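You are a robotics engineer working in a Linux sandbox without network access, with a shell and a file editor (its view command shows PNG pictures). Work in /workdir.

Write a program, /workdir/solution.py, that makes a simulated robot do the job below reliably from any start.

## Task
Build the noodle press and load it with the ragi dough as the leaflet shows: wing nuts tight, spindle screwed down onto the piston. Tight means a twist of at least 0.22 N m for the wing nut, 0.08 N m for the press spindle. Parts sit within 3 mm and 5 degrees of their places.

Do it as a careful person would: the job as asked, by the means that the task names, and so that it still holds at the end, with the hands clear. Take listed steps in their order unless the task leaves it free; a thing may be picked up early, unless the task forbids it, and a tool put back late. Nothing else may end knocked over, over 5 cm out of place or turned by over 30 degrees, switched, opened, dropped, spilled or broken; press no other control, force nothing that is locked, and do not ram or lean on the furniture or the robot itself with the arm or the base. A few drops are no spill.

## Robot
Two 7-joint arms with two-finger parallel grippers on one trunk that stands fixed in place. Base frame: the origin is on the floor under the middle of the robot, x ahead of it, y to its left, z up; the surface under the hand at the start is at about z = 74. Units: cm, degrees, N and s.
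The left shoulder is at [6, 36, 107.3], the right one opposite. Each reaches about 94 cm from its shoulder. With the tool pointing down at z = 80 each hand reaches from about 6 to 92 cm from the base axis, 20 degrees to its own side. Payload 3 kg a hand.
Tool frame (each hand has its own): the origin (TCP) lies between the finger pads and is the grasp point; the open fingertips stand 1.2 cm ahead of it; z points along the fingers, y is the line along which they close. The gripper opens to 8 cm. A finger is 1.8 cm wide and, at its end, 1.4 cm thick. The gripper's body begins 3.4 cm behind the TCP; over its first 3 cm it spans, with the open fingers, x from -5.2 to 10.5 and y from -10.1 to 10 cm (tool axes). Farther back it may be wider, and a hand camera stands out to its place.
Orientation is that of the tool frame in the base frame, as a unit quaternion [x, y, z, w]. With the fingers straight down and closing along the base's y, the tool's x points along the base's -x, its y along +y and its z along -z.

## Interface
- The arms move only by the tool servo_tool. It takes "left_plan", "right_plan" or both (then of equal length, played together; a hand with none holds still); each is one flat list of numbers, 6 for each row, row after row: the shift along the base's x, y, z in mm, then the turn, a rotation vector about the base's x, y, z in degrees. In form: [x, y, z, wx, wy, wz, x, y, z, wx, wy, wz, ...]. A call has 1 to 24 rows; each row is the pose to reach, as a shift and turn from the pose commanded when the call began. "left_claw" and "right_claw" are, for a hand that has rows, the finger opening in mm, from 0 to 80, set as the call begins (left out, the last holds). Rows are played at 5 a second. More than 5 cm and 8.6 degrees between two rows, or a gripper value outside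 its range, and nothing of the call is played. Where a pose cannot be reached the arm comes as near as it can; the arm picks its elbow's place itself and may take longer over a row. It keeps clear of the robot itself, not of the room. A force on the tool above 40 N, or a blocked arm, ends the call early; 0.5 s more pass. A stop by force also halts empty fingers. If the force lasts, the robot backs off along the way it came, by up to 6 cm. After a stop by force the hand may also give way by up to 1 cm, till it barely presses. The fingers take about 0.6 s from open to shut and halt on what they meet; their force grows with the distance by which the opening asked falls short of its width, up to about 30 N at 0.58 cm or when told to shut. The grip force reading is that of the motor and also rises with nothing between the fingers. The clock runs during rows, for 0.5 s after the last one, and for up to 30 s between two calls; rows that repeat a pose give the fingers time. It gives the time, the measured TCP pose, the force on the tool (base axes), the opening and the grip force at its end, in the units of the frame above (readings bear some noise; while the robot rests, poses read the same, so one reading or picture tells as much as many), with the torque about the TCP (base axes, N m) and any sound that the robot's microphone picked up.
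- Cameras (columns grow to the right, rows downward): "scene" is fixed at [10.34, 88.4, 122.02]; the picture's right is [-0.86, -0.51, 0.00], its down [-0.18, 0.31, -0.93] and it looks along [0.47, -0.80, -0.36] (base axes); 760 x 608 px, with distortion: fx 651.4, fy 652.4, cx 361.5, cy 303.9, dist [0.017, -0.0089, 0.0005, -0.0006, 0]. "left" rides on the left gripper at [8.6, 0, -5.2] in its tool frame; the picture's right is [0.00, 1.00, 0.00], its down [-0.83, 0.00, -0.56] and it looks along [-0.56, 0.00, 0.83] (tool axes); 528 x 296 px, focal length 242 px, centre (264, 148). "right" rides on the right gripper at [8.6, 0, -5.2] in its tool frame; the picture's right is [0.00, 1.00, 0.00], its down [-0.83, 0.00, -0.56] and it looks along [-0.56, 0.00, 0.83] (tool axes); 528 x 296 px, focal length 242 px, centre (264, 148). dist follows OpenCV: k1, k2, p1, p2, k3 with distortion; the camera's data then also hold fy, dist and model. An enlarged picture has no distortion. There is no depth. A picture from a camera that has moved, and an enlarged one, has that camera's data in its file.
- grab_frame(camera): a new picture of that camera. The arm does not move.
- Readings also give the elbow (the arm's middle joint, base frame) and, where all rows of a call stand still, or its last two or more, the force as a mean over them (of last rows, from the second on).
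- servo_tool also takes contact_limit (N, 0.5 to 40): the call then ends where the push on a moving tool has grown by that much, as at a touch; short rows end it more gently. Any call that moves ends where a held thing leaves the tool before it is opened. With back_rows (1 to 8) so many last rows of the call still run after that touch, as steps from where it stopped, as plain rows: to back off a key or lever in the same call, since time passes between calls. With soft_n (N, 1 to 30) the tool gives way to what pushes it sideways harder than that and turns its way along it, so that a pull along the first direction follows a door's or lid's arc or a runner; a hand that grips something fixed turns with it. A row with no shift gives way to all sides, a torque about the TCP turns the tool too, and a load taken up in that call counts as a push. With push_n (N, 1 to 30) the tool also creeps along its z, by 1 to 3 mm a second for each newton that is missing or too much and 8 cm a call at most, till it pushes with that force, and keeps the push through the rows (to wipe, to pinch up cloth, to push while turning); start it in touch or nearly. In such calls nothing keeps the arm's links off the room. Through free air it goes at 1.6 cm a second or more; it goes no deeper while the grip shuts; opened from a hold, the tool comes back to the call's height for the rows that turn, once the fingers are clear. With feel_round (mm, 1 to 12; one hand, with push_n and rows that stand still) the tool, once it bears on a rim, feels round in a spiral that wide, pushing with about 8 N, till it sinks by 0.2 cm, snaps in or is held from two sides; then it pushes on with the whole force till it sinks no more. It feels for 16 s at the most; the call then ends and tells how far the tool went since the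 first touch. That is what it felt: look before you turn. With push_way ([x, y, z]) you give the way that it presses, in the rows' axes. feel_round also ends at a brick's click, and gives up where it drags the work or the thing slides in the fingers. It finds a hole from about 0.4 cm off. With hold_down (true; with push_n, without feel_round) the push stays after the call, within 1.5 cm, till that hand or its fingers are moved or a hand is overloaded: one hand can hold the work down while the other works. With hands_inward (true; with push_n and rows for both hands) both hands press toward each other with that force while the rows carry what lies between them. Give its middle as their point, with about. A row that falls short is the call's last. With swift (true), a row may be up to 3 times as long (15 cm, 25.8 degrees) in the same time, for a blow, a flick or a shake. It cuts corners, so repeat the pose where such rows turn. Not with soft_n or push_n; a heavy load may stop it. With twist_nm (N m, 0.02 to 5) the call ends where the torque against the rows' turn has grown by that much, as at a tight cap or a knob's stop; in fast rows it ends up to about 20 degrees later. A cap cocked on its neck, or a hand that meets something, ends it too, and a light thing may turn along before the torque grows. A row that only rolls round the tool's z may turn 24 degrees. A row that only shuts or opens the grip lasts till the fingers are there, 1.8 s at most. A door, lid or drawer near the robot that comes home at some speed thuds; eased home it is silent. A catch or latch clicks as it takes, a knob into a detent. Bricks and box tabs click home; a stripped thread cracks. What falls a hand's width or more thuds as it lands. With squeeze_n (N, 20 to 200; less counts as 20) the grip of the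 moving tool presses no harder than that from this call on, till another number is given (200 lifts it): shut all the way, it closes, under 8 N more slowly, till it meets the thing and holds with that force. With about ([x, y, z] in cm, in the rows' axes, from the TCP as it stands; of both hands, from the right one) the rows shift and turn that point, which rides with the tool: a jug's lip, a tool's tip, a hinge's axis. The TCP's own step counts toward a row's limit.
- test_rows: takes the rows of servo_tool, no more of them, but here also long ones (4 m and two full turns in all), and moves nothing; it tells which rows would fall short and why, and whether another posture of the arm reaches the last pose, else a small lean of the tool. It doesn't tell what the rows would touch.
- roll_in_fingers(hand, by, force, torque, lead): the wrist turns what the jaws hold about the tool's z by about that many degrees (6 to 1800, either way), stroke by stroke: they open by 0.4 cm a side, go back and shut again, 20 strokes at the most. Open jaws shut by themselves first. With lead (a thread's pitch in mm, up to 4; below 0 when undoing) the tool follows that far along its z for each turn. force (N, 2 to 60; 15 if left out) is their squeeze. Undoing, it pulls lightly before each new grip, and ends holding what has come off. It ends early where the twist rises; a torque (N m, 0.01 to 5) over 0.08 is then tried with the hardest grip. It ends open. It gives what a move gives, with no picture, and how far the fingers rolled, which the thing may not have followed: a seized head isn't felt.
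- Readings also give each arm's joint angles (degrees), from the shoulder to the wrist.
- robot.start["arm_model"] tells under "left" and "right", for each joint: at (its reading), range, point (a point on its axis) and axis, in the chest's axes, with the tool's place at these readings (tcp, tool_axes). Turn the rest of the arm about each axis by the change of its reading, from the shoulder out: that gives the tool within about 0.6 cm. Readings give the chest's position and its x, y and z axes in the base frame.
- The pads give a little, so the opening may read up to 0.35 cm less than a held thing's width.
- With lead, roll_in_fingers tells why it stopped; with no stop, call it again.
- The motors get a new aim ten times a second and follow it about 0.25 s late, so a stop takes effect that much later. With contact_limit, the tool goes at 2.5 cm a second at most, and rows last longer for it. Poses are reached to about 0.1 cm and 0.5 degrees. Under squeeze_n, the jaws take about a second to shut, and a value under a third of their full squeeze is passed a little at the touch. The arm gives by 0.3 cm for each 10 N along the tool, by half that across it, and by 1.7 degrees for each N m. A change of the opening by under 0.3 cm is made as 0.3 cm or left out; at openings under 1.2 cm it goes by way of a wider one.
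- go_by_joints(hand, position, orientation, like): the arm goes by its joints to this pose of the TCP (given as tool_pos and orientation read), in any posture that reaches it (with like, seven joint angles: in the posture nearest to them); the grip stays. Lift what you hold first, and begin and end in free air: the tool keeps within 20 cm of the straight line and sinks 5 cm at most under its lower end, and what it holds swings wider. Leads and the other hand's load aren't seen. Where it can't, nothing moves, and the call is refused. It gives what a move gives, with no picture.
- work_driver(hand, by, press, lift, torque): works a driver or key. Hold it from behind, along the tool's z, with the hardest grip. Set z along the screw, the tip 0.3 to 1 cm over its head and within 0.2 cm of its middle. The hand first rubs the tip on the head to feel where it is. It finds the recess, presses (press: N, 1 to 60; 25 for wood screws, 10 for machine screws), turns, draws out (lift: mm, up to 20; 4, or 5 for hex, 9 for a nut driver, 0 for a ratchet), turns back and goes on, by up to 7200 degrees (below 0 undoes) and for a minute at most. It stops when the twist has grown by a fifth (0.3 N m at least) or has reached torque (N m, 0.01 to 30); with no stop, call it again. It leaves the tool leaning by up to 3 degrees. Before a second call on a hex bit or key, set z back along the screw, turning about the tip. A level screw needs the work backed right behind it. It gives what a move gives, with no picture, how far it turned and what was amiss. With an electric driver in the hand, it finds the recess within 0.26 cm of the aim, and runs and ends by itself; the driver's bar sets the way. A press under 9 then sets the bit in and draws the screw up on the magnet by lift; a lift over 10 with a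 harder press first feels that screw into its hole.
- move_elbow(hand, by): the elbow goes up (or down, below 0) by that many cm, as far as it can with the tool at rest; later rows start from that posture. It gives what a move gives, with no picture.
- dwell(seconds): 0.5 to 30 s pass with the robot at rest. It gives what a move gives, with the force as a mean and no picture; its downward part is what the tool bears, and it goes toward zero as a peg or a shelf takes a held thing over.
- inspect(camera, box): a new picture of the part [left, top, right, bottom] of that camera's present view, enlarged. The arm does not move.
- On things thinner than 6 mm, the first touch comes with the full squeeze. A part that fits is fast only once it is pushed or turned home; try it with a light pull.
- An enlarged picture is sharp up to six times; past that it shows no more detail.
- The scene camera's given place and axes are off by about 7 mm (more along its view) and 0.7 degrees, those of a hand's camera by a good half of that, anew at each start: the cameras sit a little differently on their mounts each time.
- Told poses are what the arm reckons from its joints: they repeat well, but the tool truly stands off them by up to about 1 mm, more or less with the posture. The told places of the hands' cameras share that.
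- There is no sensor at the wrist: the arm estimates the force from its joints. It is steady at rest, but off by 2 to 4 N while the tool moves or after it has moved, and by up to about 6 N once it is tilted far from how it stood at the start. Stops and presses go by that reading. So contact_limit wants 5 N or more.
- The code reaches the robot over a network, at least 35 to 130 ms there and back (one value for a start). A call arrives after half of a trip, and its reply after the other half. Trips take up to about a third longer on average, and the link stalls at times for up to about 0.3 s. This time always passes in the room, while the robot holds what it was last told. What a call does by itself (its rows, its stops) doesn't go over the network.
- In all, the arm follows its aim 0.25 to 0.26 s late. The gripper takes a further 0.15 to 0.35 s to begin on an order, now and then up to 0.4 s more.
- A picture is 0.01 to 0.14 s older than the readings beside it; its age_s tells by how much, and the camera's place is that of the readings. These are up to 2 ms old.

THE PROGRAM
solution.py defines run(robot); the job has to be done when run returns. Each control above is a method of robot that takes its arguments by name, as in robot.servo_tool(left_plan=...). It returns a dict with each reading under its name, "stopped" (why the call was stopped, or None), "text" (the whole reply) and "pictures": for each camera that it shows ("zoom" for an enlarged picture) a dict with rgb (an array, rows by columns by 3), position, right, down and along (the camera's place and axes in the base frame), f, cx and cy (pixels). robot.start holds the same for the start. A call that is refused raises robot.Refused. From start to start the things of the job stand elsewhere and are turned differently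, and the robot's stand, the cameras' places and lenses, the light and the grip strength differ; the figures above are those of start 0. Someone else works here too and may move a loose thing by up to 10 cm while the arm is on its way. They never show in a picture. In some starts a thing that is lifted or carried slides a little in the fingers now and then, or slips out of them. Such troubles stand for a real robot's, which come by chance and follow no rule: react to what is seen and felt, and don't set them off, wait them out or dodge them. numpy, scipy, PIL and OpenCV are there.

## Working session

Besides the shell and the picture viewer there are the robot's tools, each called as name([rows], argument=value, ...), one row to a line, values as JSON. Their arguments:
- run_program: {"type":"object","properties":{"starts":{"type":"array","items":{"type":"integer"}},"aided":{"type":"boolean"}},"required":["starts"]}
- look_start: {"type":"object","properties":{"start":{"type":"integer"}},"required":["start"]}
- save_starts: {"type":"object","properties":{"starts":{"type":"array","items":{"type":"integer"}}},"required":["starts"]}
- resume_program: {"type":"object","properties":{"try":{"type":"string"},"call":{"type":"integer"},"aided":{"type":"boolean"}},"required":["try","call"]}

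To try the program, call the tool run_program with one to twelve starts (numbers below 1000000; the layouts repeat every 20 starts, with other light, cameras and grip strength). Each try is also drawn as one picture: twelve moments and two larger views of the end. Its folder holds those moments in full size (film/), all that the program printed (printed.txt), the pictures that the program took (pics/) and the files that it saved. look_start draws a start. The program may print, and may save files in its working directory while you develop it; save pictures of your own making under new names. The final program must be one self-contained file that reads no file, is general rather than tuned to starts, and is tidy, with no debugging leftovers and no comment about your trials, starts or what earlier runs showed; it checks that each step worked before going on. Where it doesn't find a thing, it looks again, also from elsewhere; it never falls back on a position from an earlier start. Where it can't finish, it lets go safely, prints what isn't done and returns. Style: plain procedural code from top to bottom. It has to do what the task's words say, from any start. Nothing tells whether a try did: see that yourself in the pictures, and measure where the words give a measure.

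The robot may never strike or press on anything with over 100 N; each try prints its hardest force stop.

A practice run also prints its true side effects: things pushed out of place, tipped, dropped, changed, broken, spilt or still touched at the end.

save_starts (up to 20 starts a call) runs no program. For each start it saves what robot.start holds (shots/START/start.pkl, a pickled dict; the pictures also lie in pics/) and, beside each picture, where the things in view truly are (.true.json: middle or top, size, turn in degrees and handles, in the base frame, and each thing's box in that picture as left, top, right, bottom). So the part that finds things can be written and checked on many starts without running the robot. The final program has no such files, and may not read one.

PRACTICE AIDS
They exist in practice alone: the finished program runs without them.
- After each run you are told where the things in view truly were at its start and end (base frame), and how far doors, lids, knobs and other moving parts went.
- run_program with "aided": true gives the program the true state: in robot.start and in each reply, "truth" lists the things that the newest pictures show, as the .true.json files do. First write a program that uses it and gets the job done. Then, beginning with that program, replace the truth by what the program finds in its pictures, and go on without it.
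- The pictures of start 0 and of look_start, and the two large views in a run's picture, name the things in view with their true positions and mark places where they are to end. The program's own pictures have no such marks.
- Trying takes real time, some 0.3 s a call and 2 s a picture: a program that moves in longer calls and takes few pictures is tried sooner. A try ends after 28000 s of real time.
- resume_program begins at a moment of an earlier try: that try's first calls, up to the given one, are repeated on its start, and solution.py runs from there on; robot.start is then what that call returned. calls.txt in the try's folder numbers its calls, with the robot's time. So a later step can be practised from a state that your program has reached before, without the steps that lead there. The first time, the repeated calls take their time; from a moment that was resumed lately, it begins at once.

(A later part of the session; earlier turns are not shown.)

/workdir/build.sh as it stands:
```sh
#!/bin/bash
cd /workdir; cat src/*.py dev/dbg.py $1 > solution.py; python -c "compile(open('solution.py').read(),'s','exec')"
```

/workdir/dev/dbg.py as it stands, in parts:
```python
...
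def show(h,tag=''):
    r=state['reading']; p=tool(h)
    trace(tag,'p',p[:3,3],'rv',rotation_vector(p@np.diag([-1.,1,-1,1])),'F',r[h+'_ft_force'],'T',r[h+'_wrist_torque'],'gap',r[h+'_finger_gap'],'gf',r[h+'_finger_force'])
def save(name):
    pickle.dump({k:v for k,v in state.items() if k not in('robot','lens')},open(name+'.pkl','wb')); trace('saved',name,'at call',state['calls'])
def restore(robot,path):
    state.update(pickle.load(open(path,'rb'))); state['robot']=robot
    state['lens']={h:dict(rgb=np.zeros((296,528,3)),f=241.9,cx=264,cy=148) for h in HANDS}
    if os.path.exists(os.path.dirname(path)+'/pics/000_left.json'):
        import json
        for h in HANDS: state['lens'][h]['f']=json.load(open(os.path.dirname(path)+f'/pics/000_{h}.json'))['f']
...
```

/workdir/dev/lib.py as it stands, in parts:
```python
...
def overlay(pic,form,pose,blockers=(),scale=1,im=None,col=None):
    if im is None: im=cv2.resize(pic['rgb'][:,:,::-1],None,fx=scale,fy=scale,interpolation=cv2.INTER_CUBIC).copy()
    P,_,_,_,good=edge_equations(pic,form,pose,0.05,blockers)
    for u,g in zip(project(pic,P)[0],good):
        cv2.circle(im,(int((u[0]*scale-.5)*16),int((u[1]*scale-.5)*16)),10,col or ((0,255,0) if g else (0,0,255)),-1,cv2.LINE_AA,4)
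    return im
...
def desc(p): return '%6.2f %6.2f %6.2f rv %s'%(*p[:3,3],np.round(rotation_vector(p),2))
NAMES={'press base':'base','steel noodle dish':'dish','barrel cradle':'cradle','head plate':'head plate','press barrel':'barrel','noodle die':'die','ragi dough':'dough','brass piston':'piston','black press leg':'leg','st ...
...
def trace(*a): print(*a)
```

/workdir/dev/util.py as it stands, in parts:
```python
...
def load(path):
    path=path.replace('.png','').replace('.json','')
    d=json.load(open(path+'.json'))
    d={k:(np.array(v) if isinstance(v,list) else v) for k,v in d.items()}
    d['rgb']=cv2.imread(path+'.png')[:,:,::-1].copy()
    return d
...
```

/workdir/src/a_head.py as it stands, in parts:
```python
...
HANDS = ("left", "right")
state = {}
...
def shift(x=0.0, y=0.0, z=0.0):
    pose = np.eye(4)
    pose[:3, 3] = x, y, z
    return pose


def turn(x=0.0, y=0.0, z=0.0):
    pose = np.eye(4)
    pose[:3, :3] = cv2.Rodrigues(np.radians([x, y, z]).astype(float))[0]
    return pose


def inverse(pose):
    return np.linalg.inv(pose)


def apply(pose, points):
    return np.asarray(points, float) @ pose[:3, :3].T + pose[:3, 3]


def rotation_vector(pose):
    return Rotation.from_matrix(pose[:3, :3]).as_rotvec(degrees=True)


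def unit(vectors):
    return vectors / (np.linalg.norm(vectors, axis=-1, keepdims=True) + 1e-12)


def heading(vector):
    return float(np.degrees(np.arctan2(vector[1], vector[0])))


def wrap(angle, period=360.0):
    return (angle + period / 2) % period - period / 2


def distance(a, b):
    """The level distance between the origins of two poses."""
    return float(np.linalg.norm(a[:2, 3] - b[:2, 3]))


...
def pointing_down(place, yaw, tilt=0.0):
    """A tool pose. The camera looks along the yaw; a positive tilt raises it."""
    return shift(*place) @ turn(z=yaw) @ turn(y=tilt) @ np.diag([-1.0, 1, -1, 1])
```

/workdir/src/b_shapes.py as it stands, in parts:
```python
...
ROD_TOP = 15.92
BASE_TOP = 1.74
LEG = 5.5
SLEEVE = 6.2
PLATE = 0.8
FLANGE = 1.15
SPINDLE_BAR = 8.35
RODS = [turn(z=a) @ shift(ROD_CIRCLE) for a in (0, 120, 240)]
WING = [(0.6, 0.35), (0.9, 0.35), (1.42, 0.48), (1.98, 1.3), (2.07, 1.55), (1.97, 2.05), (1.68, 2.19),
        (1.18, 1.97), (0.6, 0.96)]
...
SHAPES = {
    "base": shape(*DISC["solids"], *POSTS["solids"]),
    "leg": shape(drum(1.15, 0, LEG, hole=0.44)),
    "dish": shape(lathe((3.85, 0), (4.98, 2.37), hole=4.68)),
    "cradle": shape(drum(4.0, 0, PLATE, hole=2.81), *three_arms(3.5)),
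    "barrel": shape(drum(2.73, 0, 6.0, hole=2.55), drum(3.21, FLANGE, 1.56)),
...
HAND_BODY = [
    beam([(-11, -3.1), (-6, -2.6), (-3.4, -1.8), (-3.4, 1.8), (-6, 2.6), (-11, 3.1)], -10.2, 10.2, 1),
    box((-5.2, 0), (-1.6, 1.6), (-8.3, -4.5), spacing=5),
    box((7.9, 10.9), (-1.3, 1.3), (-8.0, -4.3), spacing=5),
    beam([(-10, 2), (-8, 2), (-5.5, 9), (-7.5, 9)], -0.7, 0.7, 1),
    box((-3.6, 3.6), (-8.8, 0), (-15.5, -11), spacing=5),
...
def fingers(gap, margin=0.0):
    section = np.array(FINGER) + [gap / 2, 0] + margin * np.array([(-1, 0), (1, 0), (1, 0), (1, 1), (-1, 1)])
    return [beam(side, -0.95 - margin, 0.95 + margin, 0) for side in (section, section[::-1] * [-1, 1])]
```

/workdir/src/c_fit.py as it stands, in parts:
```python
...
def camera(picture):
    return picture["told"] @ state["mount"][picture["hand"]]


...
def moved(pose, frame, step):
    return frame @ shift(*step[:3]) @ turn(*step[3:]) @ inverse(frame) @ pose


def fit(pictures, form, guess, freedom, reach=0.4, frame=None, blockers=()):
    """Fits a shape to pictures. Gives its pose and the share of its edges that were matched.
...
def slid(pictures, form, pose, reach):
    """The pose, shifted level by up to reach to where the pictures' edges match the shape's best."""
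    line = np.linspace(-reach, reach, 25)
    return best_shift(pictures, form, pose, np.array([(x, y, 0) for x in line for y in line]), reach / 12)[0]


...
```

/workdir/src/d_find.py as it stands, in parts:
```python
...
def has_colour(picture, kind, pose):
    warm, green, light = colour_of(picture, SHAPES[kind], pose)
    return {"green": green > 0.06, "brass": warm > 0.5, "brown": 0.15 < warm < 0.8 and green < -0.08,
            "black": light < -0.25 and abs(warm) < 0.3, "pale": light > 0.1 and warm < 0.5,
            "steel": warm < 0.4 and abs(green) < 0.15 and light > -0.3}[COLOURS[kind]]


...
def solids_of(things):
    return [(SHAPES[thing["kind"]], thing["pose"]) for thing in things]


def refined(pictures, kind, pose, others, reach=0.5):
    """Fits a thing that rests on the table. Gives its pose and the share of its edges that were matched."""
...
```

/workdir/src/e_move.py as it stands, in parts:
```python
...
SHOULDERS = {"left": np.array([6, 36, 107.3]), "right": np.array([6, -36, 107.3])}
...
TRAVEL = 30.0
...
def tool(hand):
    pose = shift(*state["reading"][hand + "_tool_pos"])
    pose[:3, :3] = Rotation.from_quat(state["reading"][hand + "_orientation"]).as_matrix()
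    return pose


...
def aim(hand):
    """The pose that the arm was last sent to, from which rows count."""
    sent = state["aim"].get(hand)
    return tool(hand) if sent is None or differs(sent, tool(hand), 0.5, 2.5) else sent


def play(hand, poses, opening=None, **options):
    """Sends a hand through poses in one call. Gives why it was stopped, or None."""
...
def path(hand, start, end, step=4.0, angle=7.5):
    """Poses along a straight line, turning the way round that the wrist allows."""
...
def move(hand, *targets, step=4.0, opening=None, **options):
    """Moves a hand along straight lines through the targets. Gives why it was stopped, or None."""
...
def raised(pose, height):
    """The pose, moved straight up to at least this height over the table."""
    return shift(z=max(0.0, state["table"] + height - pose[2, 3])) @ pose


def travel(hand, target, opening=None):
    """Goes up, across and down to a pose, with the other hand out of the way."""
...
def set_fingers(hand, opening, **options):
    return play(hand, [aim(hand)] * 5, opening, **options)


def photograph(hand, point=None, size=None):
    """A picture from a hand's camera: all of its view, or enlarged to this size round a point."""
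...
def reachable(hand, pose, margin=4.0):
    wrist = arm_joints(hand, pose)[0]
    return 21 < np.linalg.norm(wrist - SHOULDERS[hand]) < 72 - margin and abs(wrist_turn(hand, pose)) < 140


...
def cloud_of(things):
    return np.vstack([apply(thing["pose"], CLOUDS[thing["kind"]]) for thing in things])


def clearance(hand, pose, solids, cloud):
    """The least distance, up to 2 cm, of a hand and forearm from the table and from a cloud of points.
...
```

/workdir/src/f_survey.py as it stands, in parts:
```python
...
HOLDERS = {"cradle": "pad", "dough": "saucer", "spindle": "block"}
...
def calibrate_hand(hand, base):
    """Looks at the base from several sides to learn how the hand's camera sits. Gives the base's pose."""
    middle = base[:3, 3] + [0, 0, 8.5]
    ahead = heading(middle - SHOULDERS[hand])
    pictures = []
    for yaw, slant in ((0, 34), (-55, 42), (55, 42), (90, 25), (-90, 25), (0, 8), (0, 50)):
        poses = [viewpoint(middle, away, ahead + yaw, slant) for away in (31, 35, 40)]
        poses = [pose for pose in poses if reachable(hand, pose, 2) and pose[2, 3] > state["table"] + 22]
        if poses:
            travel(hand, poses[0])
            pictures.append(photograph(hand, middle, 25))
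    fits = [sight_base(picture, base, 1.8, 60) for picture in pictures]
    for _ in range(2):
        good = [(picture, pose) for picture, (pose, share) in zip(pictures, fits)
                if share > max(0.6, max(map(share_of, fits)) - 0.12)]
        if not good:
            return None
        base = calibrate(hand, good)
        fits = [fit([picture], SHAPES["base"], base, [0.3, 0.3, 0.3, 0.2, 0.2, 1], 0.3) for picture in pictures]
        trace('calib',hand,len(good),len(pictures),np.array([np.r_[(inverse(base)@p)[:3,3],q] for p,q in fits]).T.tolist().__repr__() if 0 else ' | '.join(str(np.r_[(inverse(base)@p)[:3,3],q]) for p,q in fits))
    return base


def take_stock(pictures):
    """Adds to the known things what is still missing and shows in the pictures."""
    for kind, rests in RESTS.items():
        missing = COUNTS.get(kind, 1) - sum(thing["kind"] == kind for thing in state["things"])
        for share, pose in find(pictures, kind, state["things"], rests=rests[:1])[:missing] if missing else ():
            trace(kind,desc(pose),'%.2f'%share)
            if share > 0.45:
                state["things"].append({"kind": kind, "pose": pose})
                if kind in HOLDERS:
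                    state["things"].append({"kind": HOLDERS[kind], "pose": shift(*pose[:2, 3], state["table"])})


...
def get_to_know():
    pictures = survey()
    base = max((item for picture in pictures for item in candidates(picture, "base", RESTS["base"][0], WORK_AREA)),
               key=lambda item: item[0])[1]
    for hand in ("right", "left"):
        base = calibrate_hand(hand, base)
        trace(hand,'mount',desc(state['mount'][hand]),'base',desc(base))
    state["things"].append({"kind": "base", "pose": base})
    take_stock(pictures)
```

```bash
cd /workdir; cat dev/dbg.py dev/x1.py dev/lib.py; cat runs/010_start7/trace.txt | tail -80
```

```text
import pickle,time,sys,os
np.set_printoptions(precision=2,suppress=True,linewidth=200)
_log=[]
def trace(*a):
    with open('trace.txt','a') as f: print('[%d %.0f]'%(state.get('calls',0),state['reading']['clock']),*a,file=f)
def desc(p): return '%6.2f %6.2f %6.2f rv %s'%(*p[:3,3],np.round(rotation_vector(p),2))
_command=command
def command(name,**k):
    r=_command(name,**k); state['calls']=state.get('calls',0)+1
    if r.get('stopped'): trace('STOP',r['stopped'])
    e=extra(r)
    if name not in('inspect','grab_frame') and e and state.get('verbose',1) : trace('   >',e[:400])
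    return r
def extra(r):
    return ' | '.join(l for l in r['text'].split('\n') if l and not l.startswith(('left_','right_','left j','right j','chest','clock','truth')))
def show(h,tag=''):
    r=state['reading']; p=tool(h)
    trace(tag,'p',p[:3,3],'rv',rotation_vector(p@np.diag([-1.,1,-1,1])),'F',r[h+'_ft_force'],'T',r[h+'_wrist_torque'],'gap',r[h+'_finger_gap'],'gf',r[h+'_finger_force'])
def save(name):
    pickle.dump({k:v for k,v in state.items() if k not in('robot','lens')},open(name+'.pkl','wb')); trace('saved',name,'at call',state['calls'])
def restore(robot,path):
    state.update(pickle.load(open(path,'rb'))); state['robot']=robot
    state['lens']={h:dict(rgb=np.zeros((296,528,3)),f=241.9,cx=264,cy=148) for h in HANDS}
    if os.path.exists(os.path.dirname(path)+'/pics/000_left.json'):
        import json
        for h in HANDS: state['lens'][h]['f']=json.load(open(os.path.dirname(path)+f'/pics/000_{h}.json'))['f']
def overlay(pic,items,name,blockers=()):
    im=cv2.resize(pic['rgb'][:,:,::-1],None,fx=2,fy=2,interpolation=cv2.INTER_CUBIC).copy()
    for form,pose in items:
        P,_,_,_,good=edge_equations(pic,form,pose,0.05,[b for b in [*items,*blockers] if b[1] is not pose])
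        for u,g in zip(project(pic,P)[0],good):
            cv2.circle(im,(int((u[0]*2-.5)*16),int((u[1]*2-.5)*16)),14,(0,255,0) if g else (0,0,255),-1,cv2.LINE_AA,4)
    cv2.imwrite('o%04d_%s.jpg'%(state['calls'],name.replace(' ','_')),im)
def pick(hand,thing,gi=None,play_=1.6):
    kind=thing['kind']; form=SHAPES[kind]; cloud=cloud_of([t for t in others_than(thing) if t['kind']!=HOLDERS.get(kind)])
    G=grips(kind) if gi is None else gi
    m,g,w=max(((merit(hand,thing['pose']@g,w+play_,cloud),g,w) for g,w in G),key=lambda x:x[0])
    trace('pick',kind,hand,'merit %.2f'%m)
    travel(hand,shift(z=8)@thing['pose']@g,opening=min(8,w+play_))
    pic=photograph(hand,apply(thing['pose'],form['middle']),form['radius']*2+2)
    old=thing['pose']
    p,q=refined([pic],kind,slid([pic],form,old,.8),others_than(thing),.25)
    trace('seen',desc(inverse(old)@p),q); overlay(pic,[(form,p)],'seen '+kind)
    thing['pose']=p
    goal=shift(*p[:2,3],old[2,3])@turn(z=heading(p[:3,0]))@g
    move(hand,shift(z=3)@goal,step=2); move(hand,goal,step=1,contact_limit=8); show(hand,'at')
    held=inverse(tool(hand))@thing['pose']
    return held
def inhand(hand,kind,held,tag='held'):
    form=SHAPES[kind]; T=tool(hand)
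    pic=photograph(hand,apply(T@held,form['middle']),form['radius']*2+1)
    p,q=fit([pic],form,T@held,[.15,.15,.2,2,2,2],.4,T)
    h=inverse(T)@p; trace(tag,'d(tool)',desc(h@inverse(held)),'held',desc(h),'%.2f'%q); overlay(pic,[(form,p)],tag+kind)
    return h
def press_look(hand,kind,held,point,size=6):
    T=tool(hand); base=the('base')
    pics=[photograph(hand),photograph(hand,point,size)]
    bl=[(SHAPES[kind],T@held)]+solids_of([t for t in state['things'] if t.get('built')])
    p,q=fit(pics,SHAPES['base'],base['pose'],[.15,.15,.04,.03,.03,.5],.2,blockers=bl)
    trace('press',desc(inverse(base['pose'])@p),'%.2f'%q)
    for i,pic in enumerate(pics): overlay(pic,[(SHAPES['base'],p),(SHAPES[kind],T@held)],'press%d'%i)
    return p
def run(robot):
    set_up(robot)
    get_to_know()
    save('known')
    hand='left'
    leg=min((t for t in state['things'] if t['kind']=='leg'),key=lambda t:-t['pose'][1,3])
    held=pick(hand,leg)
    set_fingers(hand,0); show(hand,'shut')
    held=inhand(hand,'leg',held,'ontable')
    move(hand,shift(z=5)@aim(hand)); held=inhand(hand,'leg',held,'lifted')
    B=the('base')['pose']; tip=apply(B@RODS[1],[0,0,ROD_TOP])
    def over(tip,dz,yaw=0):
        P=pointing_down((0,0,0),yaw)@held; P=turn(z=heading(P[:3,0])); return shift(*tip)@shift(z=dz)@P@inverse(held)
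    travel(hand,over(tip,1.5)); show(hand,'hover')
    held=inhand(hand,'leg',held,'hover')
    B=press_look(hand,'leg',held,tip); tip=apply(B@RODS[1],[0,0,ROD_TOP])
    move(hand,over(tip,.4)); trace('err',desc(inverse(shift(*tip))@tool(hand)@held))
    state['x']=(held,tip); save('hover')
    move(hand,over(tip,-1.5),step=.3,contact_limit=6); show(hand,'in'); trace('err',desc(inverse(shift(*tip))@tool(hand)@held))
    if (tool(hand)@held)[2,3]<tip[2]-1:
        move(hand,over(tip,-8.0),step=1,contact_limit=8); show(hand,'down')
        set_fingers(hand,3.5); show(hand,'open')
        move(hand,shift(z=8)@aim(hand))
        pic=photograph(hand); overlay(pic,[(SHAPES['leg'],B@RODS[1]@shift(z=BASE_TOP))],'end')
import sys,glob,pickle,json,time
import numpy as np
np.set_printoptions(precision=3,suppress=True,linewidth=200)
for _f in sorted(glob.glob('/workdir/src/*.py')): exec(compile(open(_f).read(),_f,'exec'))
state['mount']={h:np.eye(4) for h in HANDS}; state['table']=74.0; state['things']=[]
def overlay(pic,form,pose,blockers=(),scale=1,im=None,col=None):
    if im is None: im=cv2.resize(pic['rgb'][:,:,::-1],None,fx=scale,fy=scale,interpolation=cv2.INTER_CUBIC).copy()
    P,_,_,_,good=edge_equations(pic,form,pose,0.05,blockers)
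    for u,g in zip(project(pic,P)[0],good):
        cv2.circle(im,(int((u[0]*scale-.5)*16),int((u[1]*scale-.5)*16)),10,col or ((0,255,0) if g else (0,0,255)),-1,cv2.LINE_AA,4)
    return im
def mosaic(ims,cols,out='/tmp/m1.png',size=None):
    if size is None: size=(max(i.shape[1] for i in ims),max(i.shape[0] for i in ims))
    t=[]
    for i in ims:
        s=min(size[0]/i.shape[1],size[1]/i.shape[0])
        j=cv2.resize(i,None,fx=s,fy=s,interpolation=cv2.INTER_AREA if s<1 else cv2.INTER_CUBIC) if s!=1 else i
        c=np.zeros((size[1],size[0],3),np.uint8); c[:min(j.shape[0],size[1]),:min(j.shape[1],size[0])]=j[:size[1],:size[0]]; t.append(c)
    while len(t)%cols: t.append(np.zeros_like(t[0]))
    cv2.imwrite(out,np.vstack([np.hstack(t[i:i+cols]) for i in range(0,len(t),cols)]))
def desc(p): return '%6.2f %6.2f %6.2f rv %s'%(*p[:3,3],np.round(rotation_vector(p),2))
NAMES={'press base':'base','steel noodle dish':'dish','barrel cradle':'cradle','head plate':'head plate','press barrel':'barrel','noodle die':'die','ragi dough':'dough','brass piston':'piston','black press leg':'leg','steel press sleeve':'sleeve','wing nut':'wing nut'}
import cv2
def loadpic(path,hand):
    d=json.load(open(path+'.json')); d['rgb']=cv2.imread(path+'.png')[:,:,::-1].copy(); return prepared(d,hand)
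def trace(*a): print(*a)
[43 52] calib right 4 4 [-0.03 -0.04 -0.03  0.87] | [ 0.02  0.01 -0.01  0.84] | [0.   0.02 0.01 0.83] | [0.   0.01 0.03 0.82]
[43 52] calib right 4 4 [-0.03 -0.04 -0.02  0.87] | [ 0.02  0.01 -0.01  0.84] | [0.   0.02 0.01 0.83] | [0.   0.01 0.03 0.82]
[43 52] right mount  -0.38  -0.22   0.14 rv [-0.29 -0.25 -0.12] base  65.51  15.76  74.05 rv [ 0.    0.01 -0.75]
[59 86] calib left 6 7 [-0.03 -0.03 -0.03  0.86] | [ 0.01 -0.02  0.01  0.78] | [ 0.02  0.02 -0.03  0.85] | [-0.    0.04  0.01  0.89] | [0.03 0.   0.05 0.85] | [-0.01  0.01  0.09  0.85] | [ 0.03 -0.02 -0.06  0.83]
[59 86] calib left 7 7 [-0.03 -0.03 -0.03  0.86] | [ 0.01 -0.01  0.01  0.78] | [ 0.02  0.02 -0.03  0.86] | [-0.    0.04  0.01  0.89] | [0.02 0.01 0.05 0.85] | [-0.01  0.01  0.09  0.84] | [ 0.03 -0.02 -0.06  0.83]
[59 86] left mount   0.32   0.02  -0.60 rv [-0.03 -0.14 -0.21] base  65.59  15.73  74.02 rv [ 0.01  0.03 -0.75]
[59 86] leaflet  85.38  19.36  74.07 rv [-0.01 -0.05  7.32] 0.99
[59 86] cradle  70.77  33.62  75.42 rv [0.07 0.12 0.6 ] 0.87
[59 86] head plate  78.25  53.65  73.98 rv [  0.08   0.1  109.97] 0.93
[59 86] dish  47.18  29.62  74.02 rv [ 0.01 -0.05 -0.9 ] 0.99
[59 86] spindle  60.07  49.53  73.80 rv [-0.03  0.06 92.76] 0.57
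[59 86] barrel  72.11 -12.59  74.04 rv [-0.01  0.01 -1.76] 0.67
[59 86] dough  49.70  -2.65  74.56 rv [-0.01 -0.04  1.8 ] 1.00
[59 86] piston  69.64  -0.44  74.03 rv [ 0.03  0.09 -4.82] 0.76
[59 86] die  52.11 -22.69  74.00 rv [-0.    0.01 -0.75] 0.91
[59 86] leg  61.58  -3.29  74.08 rv [ 0.06 -0.24  7.36] 0.96
[59 86] leg  61.84 -24.54  74.08 rv [ -0.1   -0.21 -13.08] 0.96
[59 86] leg  43.20   6.92  74.05 rv [-0.   -0.16 -2.97] 0.94
[59 86] sleeve  79.76   3.15  73.92 rv [-0.12  0.02  2.31] 0.82
[59 86] sleeve  79.28  13.82  74.01 rv [-0.02  0.01  7.03] 0.77
[59 86] sleeve  78.84 -21.93  74.05 rv [-0.03  0.03 -2.  ] 0.76
[59 86] wing nut  50.82  19.56  74.88 rv [85.07 36.78 38.93] 0.80
[59 86] wing nut  58.61 -11.25  74.95 rv [  7.13 125.42 124.72] 0.76
[59 86] wing nut  49.17  14.47  74.91 rv [ 89.12 -14.69 -11.58] 0.69
[59 86] saved known at call 59
[59 86] pick leg left merit 1.49
[61 119] seen   0.10  -0.02  -0.07 rv [-0.02  0.05 -3.35] 0.978021978021978
[63 122] at p [43.24  6.91 79.01] rv [  0.12   0.   -36.25] F [-1.0, 2.0, -0.3] T [-0.01, -0.07, 0.2] gap 3.91 gf 0.2
[64 124] shut p [43.24  6.91 79.01] rv [  0.12   0.   -36.25] F [-1.0, 2.1, -0.1] T [0.01, -0.08, 0.17] gap 2.2 gf 41.3
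[65 124] ontable d(tool)  -0.03   0.02   0.01 rv [0.09 0.13 0.04] held  -0.08   0.02   5.04 rv [ -46.41 -173.88   -0.24] 0.98
[67 125] lifted d(tool)   0.01  -0.00  -0.01 rv [ 0.02 -0.01  0.09] held  -0.07   0.01   5.03 rv [ -46.27 -173.92   -0.28] 0.99
[68 129] hover p [62.2  21.64 96.45] rv [ 0.23  0.11 -0.11] F [-1.7, 1.1, -0.9] T [0.14, -0.1, 0.0] gap 2.17 gf 41.4
[69 129] hover d(tool)  -0.01  -0.05  -0.03 rv [-0.06  0.23  0.11] held  -0.06  -0.03   5.00 rv [ -46.05 -173.77   -0.1 ] 0.98
[71 129] press  -0.01  -0.03   0.01 rv [-0.    0.   -0.03] 0.86
[72 130] err   0.01  -0.06   0.42 rv [ 0.19  0.29 29.46]
[72 130] saved hover at call 72
[73 132] STOP stopped in row 8 (left hand): the force on the tool changed by as much as was asked; the commanded pose now lies on the row's line, as far along as the tool got
[73 132]    > stopped in row 8 (left hand): the force on the tool changed by as much as was asked; the commanded pose now lies on the row's line, as far along as the tool got
[73 132] in p [62.24 21.62 93.84] rv [ 0.23  0.11 -0.23] F [1.1, 2.0, -0.5] T [0.1, 0.03, 0.0] gap 2.17 gf 40.9
[73 132] err   0.02  -0.03  -1.12 rv [ 0.19  0.29 29.46]
[74 136] down p [62.19 21.67 86.96] rv [ 0.23 -0.46 -0.11] F [1.6, 1.5, -1.1] T [0.0, -0.06, 0.06] gap 2.17 gf 41.0
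[75 138] open p [62.19 21.67 86.97] rv [ 0.23 -0.46 -0.11] F [-0.6, 1.0, 0.2] T [0.0, -0.07, 0.06] gap 3.46 gf 0.1
```

```bash
cd /workdir; ls pics start0/pics runs/010_start7; cat runs/010_start7/printed.txt | head -60; tail -20 runs/010_start7/calls.txt | cut -c1-200; ls /tmp/*.png
```

```text
pics:

runs/010_start7:
calls.txt
film
film.png
hover.pkl
known.pkl
o0061_seen_leg.jpg
o0065_ontableleg.jpg
o0067_liftedleg.jpg
o0069_hoverleg.jpg
o0071_press0.jpg
o0071_press1.jpg
o0077_end.jpg
pics
printed.txt
solution.py
trace.txt

start0/pics:
000_left.json
000_left.png
000_right.json
000_right.png
000_scene.json
000_scene.png
58 85.5 s servo_tool
59 85.6 s inspect
60 118.7 s servo_tool
61 118.8 s inspect
62 120.2 s servo_tool
63 122.1 s servo_tool
64 124.0 s servo_tool
65 124.2 s inspect
66 125.3 s servo_tool
67 125.4 s inspect
68 128.8 s servo_tool
69 128.8 s inspect
70 128.9 s grab_frame
71 128.9 s inspect
72 130.1 s servo_tool
73 132.2 s servo_tool
74 135.7 s servo_tool
75 137.6 s servo_tool
76 138.8 s servo_tool
77 138.8 s grab_frame
/tmp/a.png
/tmp/b.png
/tmp/f0.png
/tmp/f1.png
/tmp/f2.png
/tmp/f3.png
/tmp/f4.png
/tmp/lay.png
/tmp/leaf.png
/tmp/m0.png
/tmp/m1.png
/tmp/m2.png
/tmp/ma.png
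/tmp/sc.png
```

View /workdir/start0/pics/000_scene.png

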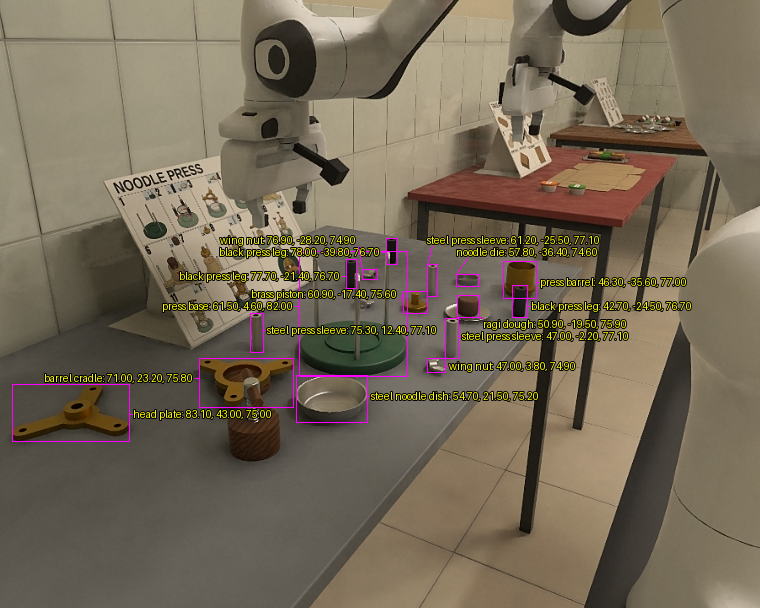

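View /tmp/leaf.png

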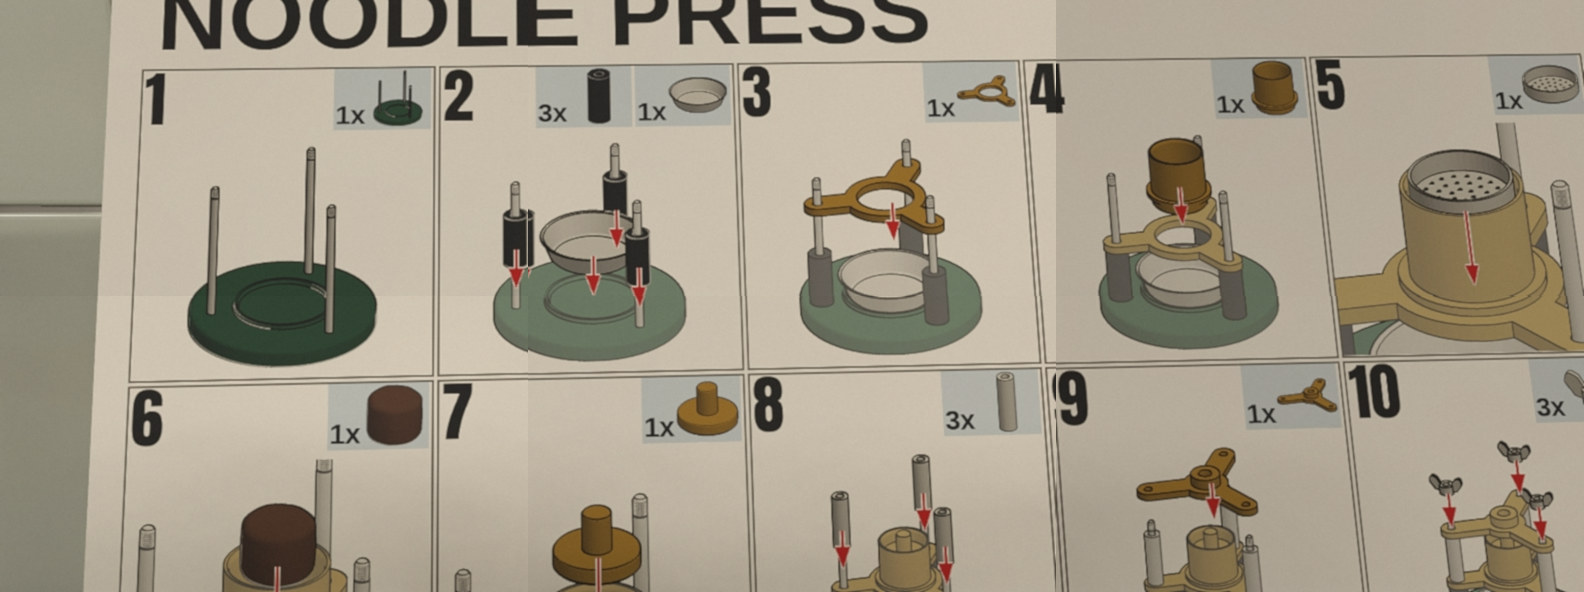

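View /workdir/runs/010_start7/o0071_press0.jpg

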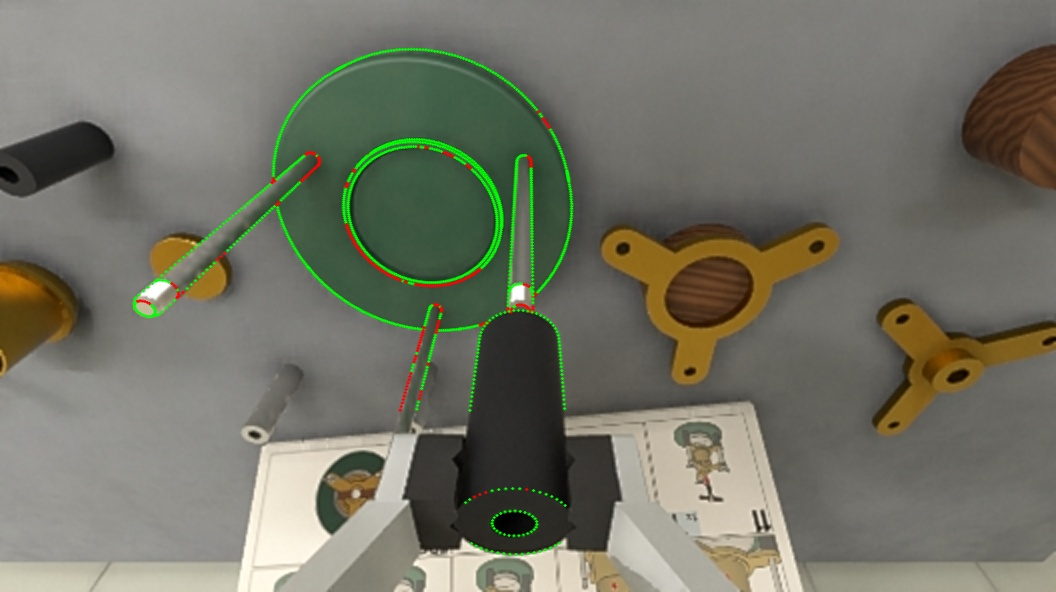

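```bash
cd /workdir; cat truth.py | head -30; python - <<'E'
import json
d=json.load(open('shots/7/pics/000_scene.true.json')) if __import__('os').path.exists('shots/7/pics/000_scene.true.json') else None
import glob; print(glob.glob('shots/7/*'),glob.glob('shots/7/pics/*'))
print(json.dumps(d)[:1500])
E
```

```text
import json,sys,glob
for s in map(int,sys.argv[1:]):
    print('== start',s)
    seen=set()
    for cam in ('scene','left','right'):
        d=json.load(open(f'shots/{s}/pics/000_{cam}.true.json'))
        for t in d['things']:
            k=(t['name'],tuple(t['centre']))
            if k in seen: continue
            seen.add(k)
            print({k:v for k,v in t.items() if k!='box'})
['shots/7/start.pkl', 'shots/7/pics'] ['shots/7/pics/000_scene.png', 'shots/7/pics/000_left.json', 'shots/7/pics/000_left.png', 'shots/7/pics/000_scene.json', 'shots/7/pics/000_scene.true.json', 'shots/7/pics/000_right.true.json', 'shots/7/pics/000_right.png', 'shots/7/pics/000_left.true.json', 'shots/7/pics/000_right.json']
{"time_s": 0.0, "things": [{"name": "press base", "centre": [65.6, 15.7, 82.0], "size": [17.6, 17.6, 15.9], "yaw": -91.0, "tilt": 0, "foot_top_z": [74.0, 89.9], "box": [380, 218, 508, 368]}, {"name": "steel noodle dish", "centre": [47.3, 29.6, 75.2], "size": [10.0, 9.8, 2.4], "yaw": 160.0, "tilt": 0, "foot_top_z": [74.0, 76.4], "box": [286, 282, 350, 315]}, {"name": "barrel cradle", "centre": [72.5, 33.6, 75.8], "size": [14.4, 12.8, 0.8], "yaw": -89.0, "tilt": 0, "foot_top_z": [75.4, 76.2], "box": [431, 272, 515, 305]}, {"name": "head plate", "centre": [80.0, 53.3, 75.0], "size": [14.4, 12.8, 2.0], "yaw": -100.0, "tilt": 0, "foot_top_z": [74.0, 76.0], "box": [463, 247, 533, 273]}, {"name": "press barrel", "centre": [72.1, -12.6, 77.0], "size": [6.5, 6.2,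 6.0], "yaw": -139.0, "tilt": 0, "foot_top_z": [74.0, 80.0], "box": [504, 386, 570, 466]}, {"name": "noodle die", "centre": [52.1, -22.8, 74.6], "size": [4.7, 4.6, 1.2], "yaw": 100.0, "tilt": 0, "foot_top_z": [74.0, 75.2], "box": [307, 486, 360, 530]}, {"name": "ragi dough", "centre": [49.8, -2.7, 75.9], "size": [3.9, 3.9, 3.1], "yaw": -77.0, "tilt": 0, "foot_top_z": [74.4, 77.5], "box": [303, 370, 338, 407]}, {"name": "brass piston", "centre": [69.8, -0.5, 75.6], "size": [4.7, 4.7, 3.2], "yaw": -20.0, "tilt": 0, "foot_top_z": [74.0, 77.2], "box": [472, 368, 513, 404]}, {"name": "black press leg", "centre": [43.2, 6.9, 76.7], "size": [2.3, 2.2, 5.5], "yaw": -44.0, "tilt": 0, "foot_top_z": [74.0, 79.5], "box": [264, 324, 284, 3
```

```bash
cd /workdir; cat > dev/r1.py <<'E'
exec(open('/workdir/dev/lib.py').read())
for s in range(20):
    T={}
    for cam in ('scene','left','right'):
        for t in json.load(open(f'shots/{s}/pics/000_{cam}.true.json'))['things']: T[(t['name'],tuple(t['centre']))]=t
    b=[t for t in T.values() if t['name']=='press base'][0]['centre']
    def d(h,c): return np.linalg.norm(np.array(c[:2])-SHOULDERS[h][:2])
    out=[]
    for t in T.values():
        n=NAMES.get(t['name'],t['name'])
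        if d('left',t['centre'])>76: out.append('%s(%.0f,%.0f|L%.0f R%.0f)'%(n,*t['centre'][:2],d('left',t['centre']),d('right',t['centre'])))
    print(s,'base',b[:2],'L%.0f R%.0f'%(d('left',b),d('right',b)),' '.join(out))
for r in (70,74,76,78,80,82):
    print(r,[max([-1]+[int(reachable('left',pointing_down((6+r,36,z),y,t))) for y in range(-90,91,30)]) for z,t in ((76,0),(80,0),(90,0),(104,0),(76,-22),(76,45))])
E
OMP_NUM_THREADS=1 python dev/r1.py
```

```text
0 base [61.5, 4.6] L64 R69 head plate(83,43|L77 R110) barrel(46,-36|L82 R40) die(58,-36|L89 R52) piston(61,-17|L77 R58) leg(78,-21|L92 R73) leg(78,-40|L105 R72) sleeve(61,-26|L83 R56) wing nut(77,-28|L96 R71)
1 base [58.3, 9.6] L59 R69 barrel(67,-18|L82 R64) die(56,-32|L85 R50) sleeve(75,-11|L84 R73) leg(64,-26|L85 R59) leg(68,-10|L77 R67) wing nut(76,-20|L89 R71)
2 base [52.3, 19.8] L49 R73 barrel(72,-12|L82 R70)
3 base [46.2, 8.8] L49 R60 piston(68,-26|L87 R63) leg(68,-13|L79 R66)
4 base [48.0, 25.0] L43 R74 
5 base [47.2, 9.7] L49 R62 barrel(54,-29|L80 R48) leg(65,-25|L85 R60)
6 base [46.5, 19.6] L44 R69 piston(74,-1|L77 R76)
7 base [65.6, 15.7] L63 R79 barrel(72,-13|L82 R70) sleeve(79,14|L77 R89) leg(62,-25|L82 R57) sleeve(79,-22|L93 R74) sleeve(80,3|L81 R83)
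8 base [67.3, 14.2] L65 R79 barrel(80,-24|L95 R75) die(74,-6|L80 R75) leg(83,-11|L90 R81) sleeve(65,-18|L79 R62)
9 base [46.1, 7.4] L49 R59 leg(53,-31|L82 R47) sleeve(49,-36|L84 R43)
10 base [61.1, 4.9] L63 R69 barrel(65,-21|L82 R61) leg(70,-13|L81 R68) sleeve(64,-14|L77 R62) sleeve(52,-28|L79 R46) wing nut(79,-27|L96 R73) wing nut(58,-34|L87 R52)
11 base [63.0, 25.0] L58 R83 barrel(63,-18|L79 R60) sleeve(84,1|L85 R86) sleeve(74,-5|L79 R74)
12 base [47.0, 16.3] L45 R66 die(70,-12|L81 R69) leg(63,-16|L77 R60)
13 base [56.3, 16.1] L54 R72 barrel(65,-28|L87 R59) sleeve(73,-18|L85 R69) wing nut(66,-13|L78 R64)
14 base [59.3, 1.4] L64 R65 barrel(70,-30|L92 R65) die(50,-34|L83 R44) sleeve(65,-16|L78 R62) leg(48,-28|L76 R43) sleeve(54,-26|L78 R49)
15 base [53.4, 19.5] L50 R73 barrel(60,-24|L81 R55) leg(62,-16|L76 R59)
16 base [52.6, 18.3] L50 R72 barrel(71,-10|L80 R70) wing nut(62,-23|L81 R58)
17 base [59.9, 14.4] L58 R74 barrel(76,-18|L88 R72) die(60,-26|L82 R55)
18 base [48.7, 8.5] L51 R62 sleeve(68,-11|L78 R67) wing nut(79,-17|L90 R75)
19 base [53.0, 10.0] L54 R66 barrel(68,-32|L92 R62) die(46,-32|L79 R40) sleeve(60,-32|L87 R54)
70 [1, 1, 1, 1, 1, 1]
74 [1, 1, 1, 1, 1, 0]
76 [0, 1, 1, 0, 1, 0]
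78 [0, 0, 0, 0, 1, 0]
80 [0, 0, 0, 0, 1, 0]
82 [0, 0, 0, 0, 1, 0]
```

```bash
cd /workdir; python - <<'E'
import re
s=open('src/f_survey.py').read()
s=s.replace("""        trace('calib',hand,len(good),len(pictures),np.array([np.r_[(inverse(base)@p)[:3,3],q] for p,q in fits]).T.tolist().__repr__() if 0 else ' | '.join(str(np.r_[(inverse(base)@p)[:3,3],q]) for p,q in fits))
    return base""","""    trace('calib',hand,len(good),len(pictures),' | '.join(str(np.r_[(inverse(base)@p)[:3,3],q]) for p,q in fits)) #D
    return base""")
s=s.replace("trace(kind,desc(pose),'%.2f'%share)","trace(kind,desc(pose),'%.2f'%share) #D").replace("'base',desc(base))","'base',desc(base)) #D")
open('src/f_survey.py','w').write(s)
E
cat > src/g_grip.py <<'E'
# ---------------------------------------------------------------- choosing grips

# For parts gripped from above across their axis: the height of the grip and their width there.
ACROSS = {"leg": (5.0, 2.3), "sleeve": (5.5, 1.8), "barrel": (5.6, 5.46), "die": (1.6, 4.72), "dough": (2.7, 3.84),
          "piston": (3.0, 1.56), "head plate": (2.15, 3.4)}
SYMMETRY = {"cradle": 120, "head plate": 120, "wing nut": 180, "spindle": 180}
PLAY = 1.6


def grips(kind):
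    """The tool poses, in a part's own frame, in which it goes into the press, each with the width between the pads."""
    if kind in ACROSS:
        height, width = ACROSS[kind]
        return [(pointing_down((0, 0, height), yaw), width) for yaw in range(0, SYMMETRY.get(kind, 15), 15)]
    if kind == "dish":
        return [(shift(4.78, 0, 2.25) @ turn(y=24) @ pointing_down((0, 0, 0), side), 0.3) for side in (90, -90)]
    if kind == "cradle":
        return [(turn(z=a) @ pointing_down((3.4, 0, 1.3), side), 1.2) for a in (45, 60, 75) for side in (90, -90)]
    if kind == "wing nut":
        return [(pointing_down((0, 0, 1.9), 90), 4.14)]
    return [(pointing_down((0, 0, SPINDLE_BAR + 0.1), 0), 1.96)]


def alike(kind, pose):
    """All the poses in which a part looks as it does in this one."""
    return [pose @ turn(z=a) for a in range(0, 360, SYMMETRY.get(kind, 15))]


def others_than(thing):
    return [other for other in state["things"] if other is not thing]


def the(kind):
    return next(thing for thing in state["things"] if thing["kind"] == kind)


def first(pair):
    return pair[0]


def merit(hand, pose, opening, cloud):
    """How good a tool pose is: its clearance, less a little for a wrist turned far. Below zero it won't do."""
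    if not reachable(hand, pose) or not reachable(hand, raised(pose, TRAVEL), 1):
        return -1.0
    room = clearance(hand, pose, HAND_BODY + fingers(opening), cloud) - 0.15
    ahead = wrap(heading(pose[:3, 1]) - 90 - heading(pose[:3, 3] - SHOULDERS[hand]))
    return room if room < 0 else min(room, 1.5) * (1 - abs(ahead) / 720)


def best_pose(hand, poses, opening, cloud):
    return max(((merit(hand, pose, opening, cloud), pose) for pose in poses), key=first)


def obstacles(thing):
    return cloud_of([other for other in others_than(thing) if other["kind"] != HOLDERS.get(thing["kind"])])


def route(thing, seat):
    """The best way to take a part straight to its seat: hand, tool poses at both ends and width. None if there is none."""
    kind, cloud, options = thing["kind"], obstacles(thing), []
    for hand in HANDS:
        for grip, width in grips(kind):
            near, start = best_pose(hand, [pose @ grip for pose in alike(kind, thing["pose"])], width + PLAY, cloud)
            ends = [shift(z=0.6) @ raised(pose @ grip, LOWEST.get(kind, 0)) for pose in alike(kind, seat)]
            far, end = best_pose(hand, ends, width + 1, cloud) if near > 0 else (-1, None)
            options.append((min(near, far) * (near + far + 4), hand, start, end, width))
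    trace('route',kind,[(o[1][0],round(o[0],1)) for o in options]) #D
    best = max(options, key=first)
    return best[1:] if best[0] > 0 else None


E
cat > src/h_steps.py <<'E'
# ---------------------------------------------------------------- carrying parts

def upright(pose):
    """The pose, stood straight up about its origin."""
    axis = np.cross(pose[:3, 2], [0, 0, 1])
    return moved(pose, shift(*pose[:3, 3]), np.r_[0, 0, 0, unit(axis) * np.degrees(np.arcsin(min(1, np.linalg.norm(axis))))])


def close_up(hand, kind, pose):
    return photograph(hand, apply(pose, SHAPES[kind]["middle"]), 2 * SHAPES[kind]["radius"] + 2)


def sight(hand, thing, reach):
    """Fits a loose part anew from where the hand is. Says whether it was there."""
    kind, known = thing["kind"], thing["pose"]
    picture = close_up(hand, kind, known)
    starts = [known, slid([picture], SHAPES[kind], known, reach)]
    pose, share = max((refined([picture], kind, start, others_than(thing), 0.25) for start in starts), key=share_of)
    trace('sight',kind,desc(inverse(known)@pose),'%.2f'%share); overlay(picture,[(SHAPES[kind],pose)],'sight '+kind) #D
    if share < 0.45 or not has_colour(picture, kind, pose):
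        return False
    eye = camera(picture)[:3, 3]
    if kind not in SYMMETRY:
        pose = shift(*pose[:3, 3] - known[:3, 3]) @ known
    ray = apply(pose, SHAPES[kind]["middle"]) - eye
    thing["pose"] = shift(*ray * (known[2, 3] - pose[2, 3]) / ray[2]) @ pose
    return True


def pick(hand, thing, start, width):
    """Takes a part with the tool at this pose. Gives the part's pose in the tool frame, or None."""
    kind, grip = thing["kind"], inverse(thing["pose"]) @ start
    travel(hand, shift(z=7) @ start, opening=width + PLAY)
    if not sight(hand, thing, 0.8):
        return None
    move(hand, shift(z=2.5) @ thing["pose"] @ grip, step=2)
    if not sight(hand, thing, 0.3):
        return None
    if move(hand, thing["pose"] @ grip, step=0.5, contact_limit=8):
        return None
    held = inverse(tool(hand)) @ thing["pose"]
    set_fingers(hand, width - 0.3 if kind == "dough" else 0)
    show(hand,'gripped') #D
    held = in_hand(hand, kind, held)
    move(hand, shift(z=3) @ aim(hand), step=1.5)
    return held


def in_hand(hand, kind, held):
    """The pose of the held part in the tool frame, as the camera sees it now. None if it isn't there."""
    frame = tool(hand)
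    picture = close_up(hand, kind, frame @ held)
    pose, share = fit([picture], SHAPES[kind], frame @ held, [0.15, 0.15, 0.15, 2, 2, 2], 0.4, frame)
    trace('held',kind,desc(inverse(frame)@pose@inverse(held)),'%.2f'%share); overlay(picture,[(SHAPES[kind],pose)],'held '+kind) #D
    return inverse(frame) @ pose


def built():
    return [thing for thing in state["things"] if "seat" in thing]


def sight_press(hand, point, blockers=()):
    """Fits the press anew from where the hand is, most closely round a point."""
    base = the("base")
    pictures = [photograph(hand), photograph(hand, point, 8)]
    pose, share = fit(pictures, SHAPES["base"], base["pose"], [0.15, 0.15, 0.04, 0.03, 0.03, 0.5], 0.2,
                      blockers=[*blockers, *solids_of(built())])
    trace('press',desc(inverse(base['pose'])@pose),'%.2f'%share) #D
    for i,pic in enumerate(pictures): overlay(pic,[(SHAPES['base'],pose),*blockers,*solids_of(built())],'press%d'%i) #D
    return pose


def lined_up(kind, seat, held, end):
    """The tool pose, turned much as the end pose is, that has the held part at its seat."""
    if kind in SYMMETRY:
        poses = alike(kind, seat)
    else:
        poses = [shift(*seat[:3, 3] - (end @ held)[:3, 3]) @ upright(end @ held)]
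    return min((pose @ inverse(held) for pose in poses), key=lambda pose: np.linalg.norm(rotation_vector(inverse(end) @ pose)))


def insert(hand, thing, place, held, end, width):
    kind = thing["kind"]
    rise = ENTRY[kind] - place[2, 3]
    goal = lined_up(kind, the("base")["pose"] @ place, held, end)
    travel(hand, shift(z=rise + 1.5) @ goal)
    show(hand,'hover') #D
    held = in_hand(hand, kind, held)
    seat = sight_press(hand, apply(the("base")["pose"] @ place, [0, 0, rise]), [(SHAPES[kind], tool(hand) @ held)]) @ place
    goal = lined_up(kind, seat, held, end)
    bottom = raised(shift(z=0.05) @ goal, LOWEST.get(kind, 0))
    move(hand, shift(z=rise + 0.4) @ goal)
    trace('err',desc(tool(hand)@inverse(goal)@shift(*goal[:3,3])@shift(*-goal[:3,3])),(tool(hand)-goal)[:3,3]) #D
    stopped = move(hand, raised(shift(z=rise - 0.8) @ goal, bottom[2, 3] - state["table"]), step=0.2, contact_limit=8)
    show(hand,'in %.2f'%(tool(hand)[2,3]-goal[2,3]-rise)) #D
    if not stopped:
        move(hand, bottom, step=0.6, contact_limit=10)
        show(hand,'down %.2f'%(tool(hand)[2,3]-bottom[2,3])) #D
    if tool(hand)[2, 3] > bottom[2, 3] + 0.3:
        return False
    set_fingers(hand, width + 1)
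    move(hand, raised(aim(hand), ROD_TOP + 5), step=2)
    thing.update(pose=seat, seat=place)
    overlay(photograph(hand),solids_of(built()),'done '+kind) #D
    return True


E
python - <<'E'
s=open('/workdir/src/b_shapes.py').read()
s=s.replace('''WING = [''','''CRADLE = BASE_TOP + LEG
BARREL = CRADLE + PLATE - FLANGE
MOUTH = BARREL + 6.0
HEAD = CRADLE + PLATE + SLEEVE

# The steps of the leaflet: each part and its place in the frame of the press base.
STEPS = [
    ("dish", shift(z=BASE_TOP)),
    *[("leg", rod @ shift(z=BASE_TOP)) for rod in RODS],
    ("cradle", shift(z=CRADLE)),
    ("barrel", shift(z=BARREL)),
    ("die", shift(z=BARREL + 0.2)),
    ("dough", shift(z=BARREL + 0.5)),
    ("piston", shift(z=BARREL + 3.55)),
    *[("sleeve", rod @ shift(z=CRADLE + PLATE)) for rod in RODS],
    ("head plate", shift(z=HEAD)),
    *[("wing nut", rod @ shift(z=HEAD + PLATE)) for rod in RODS],
    ("spindle", shift(z=BARREL + 6.7)),
]
# The height at which each part first meets the press, and the lowest to which the tool can follow it.
ENTRY = {"dish": 2.2, "barrel": CRADLE + PLATE, "die": MOUTH, "dough": MOUTH, "piston": MOUTH, "spindle": HEAD + 2.0,
         **dict.fromkeys(("leg", "cradle", "sleeve", "head plate", "wing nut"), ROD_TOP)}
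LOWEST = {**dict.fromkeys(("leg", "cradle"), ROD_TOP - 3.0), **dict.fromkeys(("die", "dough", "piston"), MOUTH + 1.35)}

WING = [''')
open('/workdir/src/b_shapes.py','w').write(s)
s=open('/workdir/src/e_move.py').read()
s=s.replace("return play(hand, [aim(hand)] * 5, opening, **options)","return play(hand, [aim(hand)] * 3, opening, **options)")
open('/workdir/src/e_move.py','w').write(s)
E
cat > dev/x2.py <<'E'
def ferry(thing,seat):
    kind=thing['kind']; cloud=obstacles(thing)
    h,w=ACROSS[kind]
    opts=[(*best_pose(hand,[thing['pose']@pointing_down((0,0,h),y,t) for y in range(0,360,15)],w+PLAY,cloud),hand,t) for hand in HANDS for t in (0,-15,15,-25,25)]
    m,start,hand,t=max(opts,key=lambda o:min(o[0],1)*(1-abs(o[3])/50))
    trace('ferry',kind,hand,t,m)
    allc=cloud_of(others_than(thing))
    spots=[(min(9,np.linalg.norm(allc[:,:2]-(x,y),axis=1).min())-0.02*np.hypot(x-45,y),x,y) for x in range(32,66,2) for y in range(-20,30,2)]
    _,x,y=max(spots)
    m,end=best_pose(hand,[pointing_down((x,y,74+h),yw,t) for yw in range(0,360,15)],w+PLAY,cloud)
    held=pick(hand,thing,start,w)
    goal=lined_up(kind,shift(x,y,74),held,end)
    travel(hand,shift(z=1.5)@goal); move(hand,shift(z=.03)@goal,step=.3,contact_limit=8); show(hand,'put')
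    thing['pose']=shift(x,y,74); set_fingers(hand,w+PLAY); move(hand,shift(z=4)@aim(hand),step=2)
def steps(a,b):
    for i in range(a,b):
        kind,place=STEPS[i]
        seat=the('base')['pose']@place
        thing=min((t for t in state['things'] if t['kind']==kind and 'seat' not in t),key=lambda t:distance(t['pose'],seat))
        trace('=====',i,kind)
        r=route(thing,seat)
        if r is None:
            ferry(thing,seat); r=route(thing,seat)
        hand,start,end,width=r
        held=pick(hand,thing,start,width)
        if held is None or not insert(hand,thing,place,held,end,width): trace('FAILED'); return
        save('s%02d'%i)
def run(robot):
    restore(robot,'/workdir/runs/010_start7/known.pkl')
    steps(0,13)
E
./build.sh dev/x2.py; sed -n 1,3p runs/010_start7/calls.txt; sed -n 58,61p runs/010_start7/calls.txt
```

```text
1 2.8 s servo_tool
2 5.1 s servo_tool
3 5.1 s inspect
58 85.5 s servo_tool
59 85.6 s inspect
60 118.7 s servo_tool
61 118.8 s inspect
```

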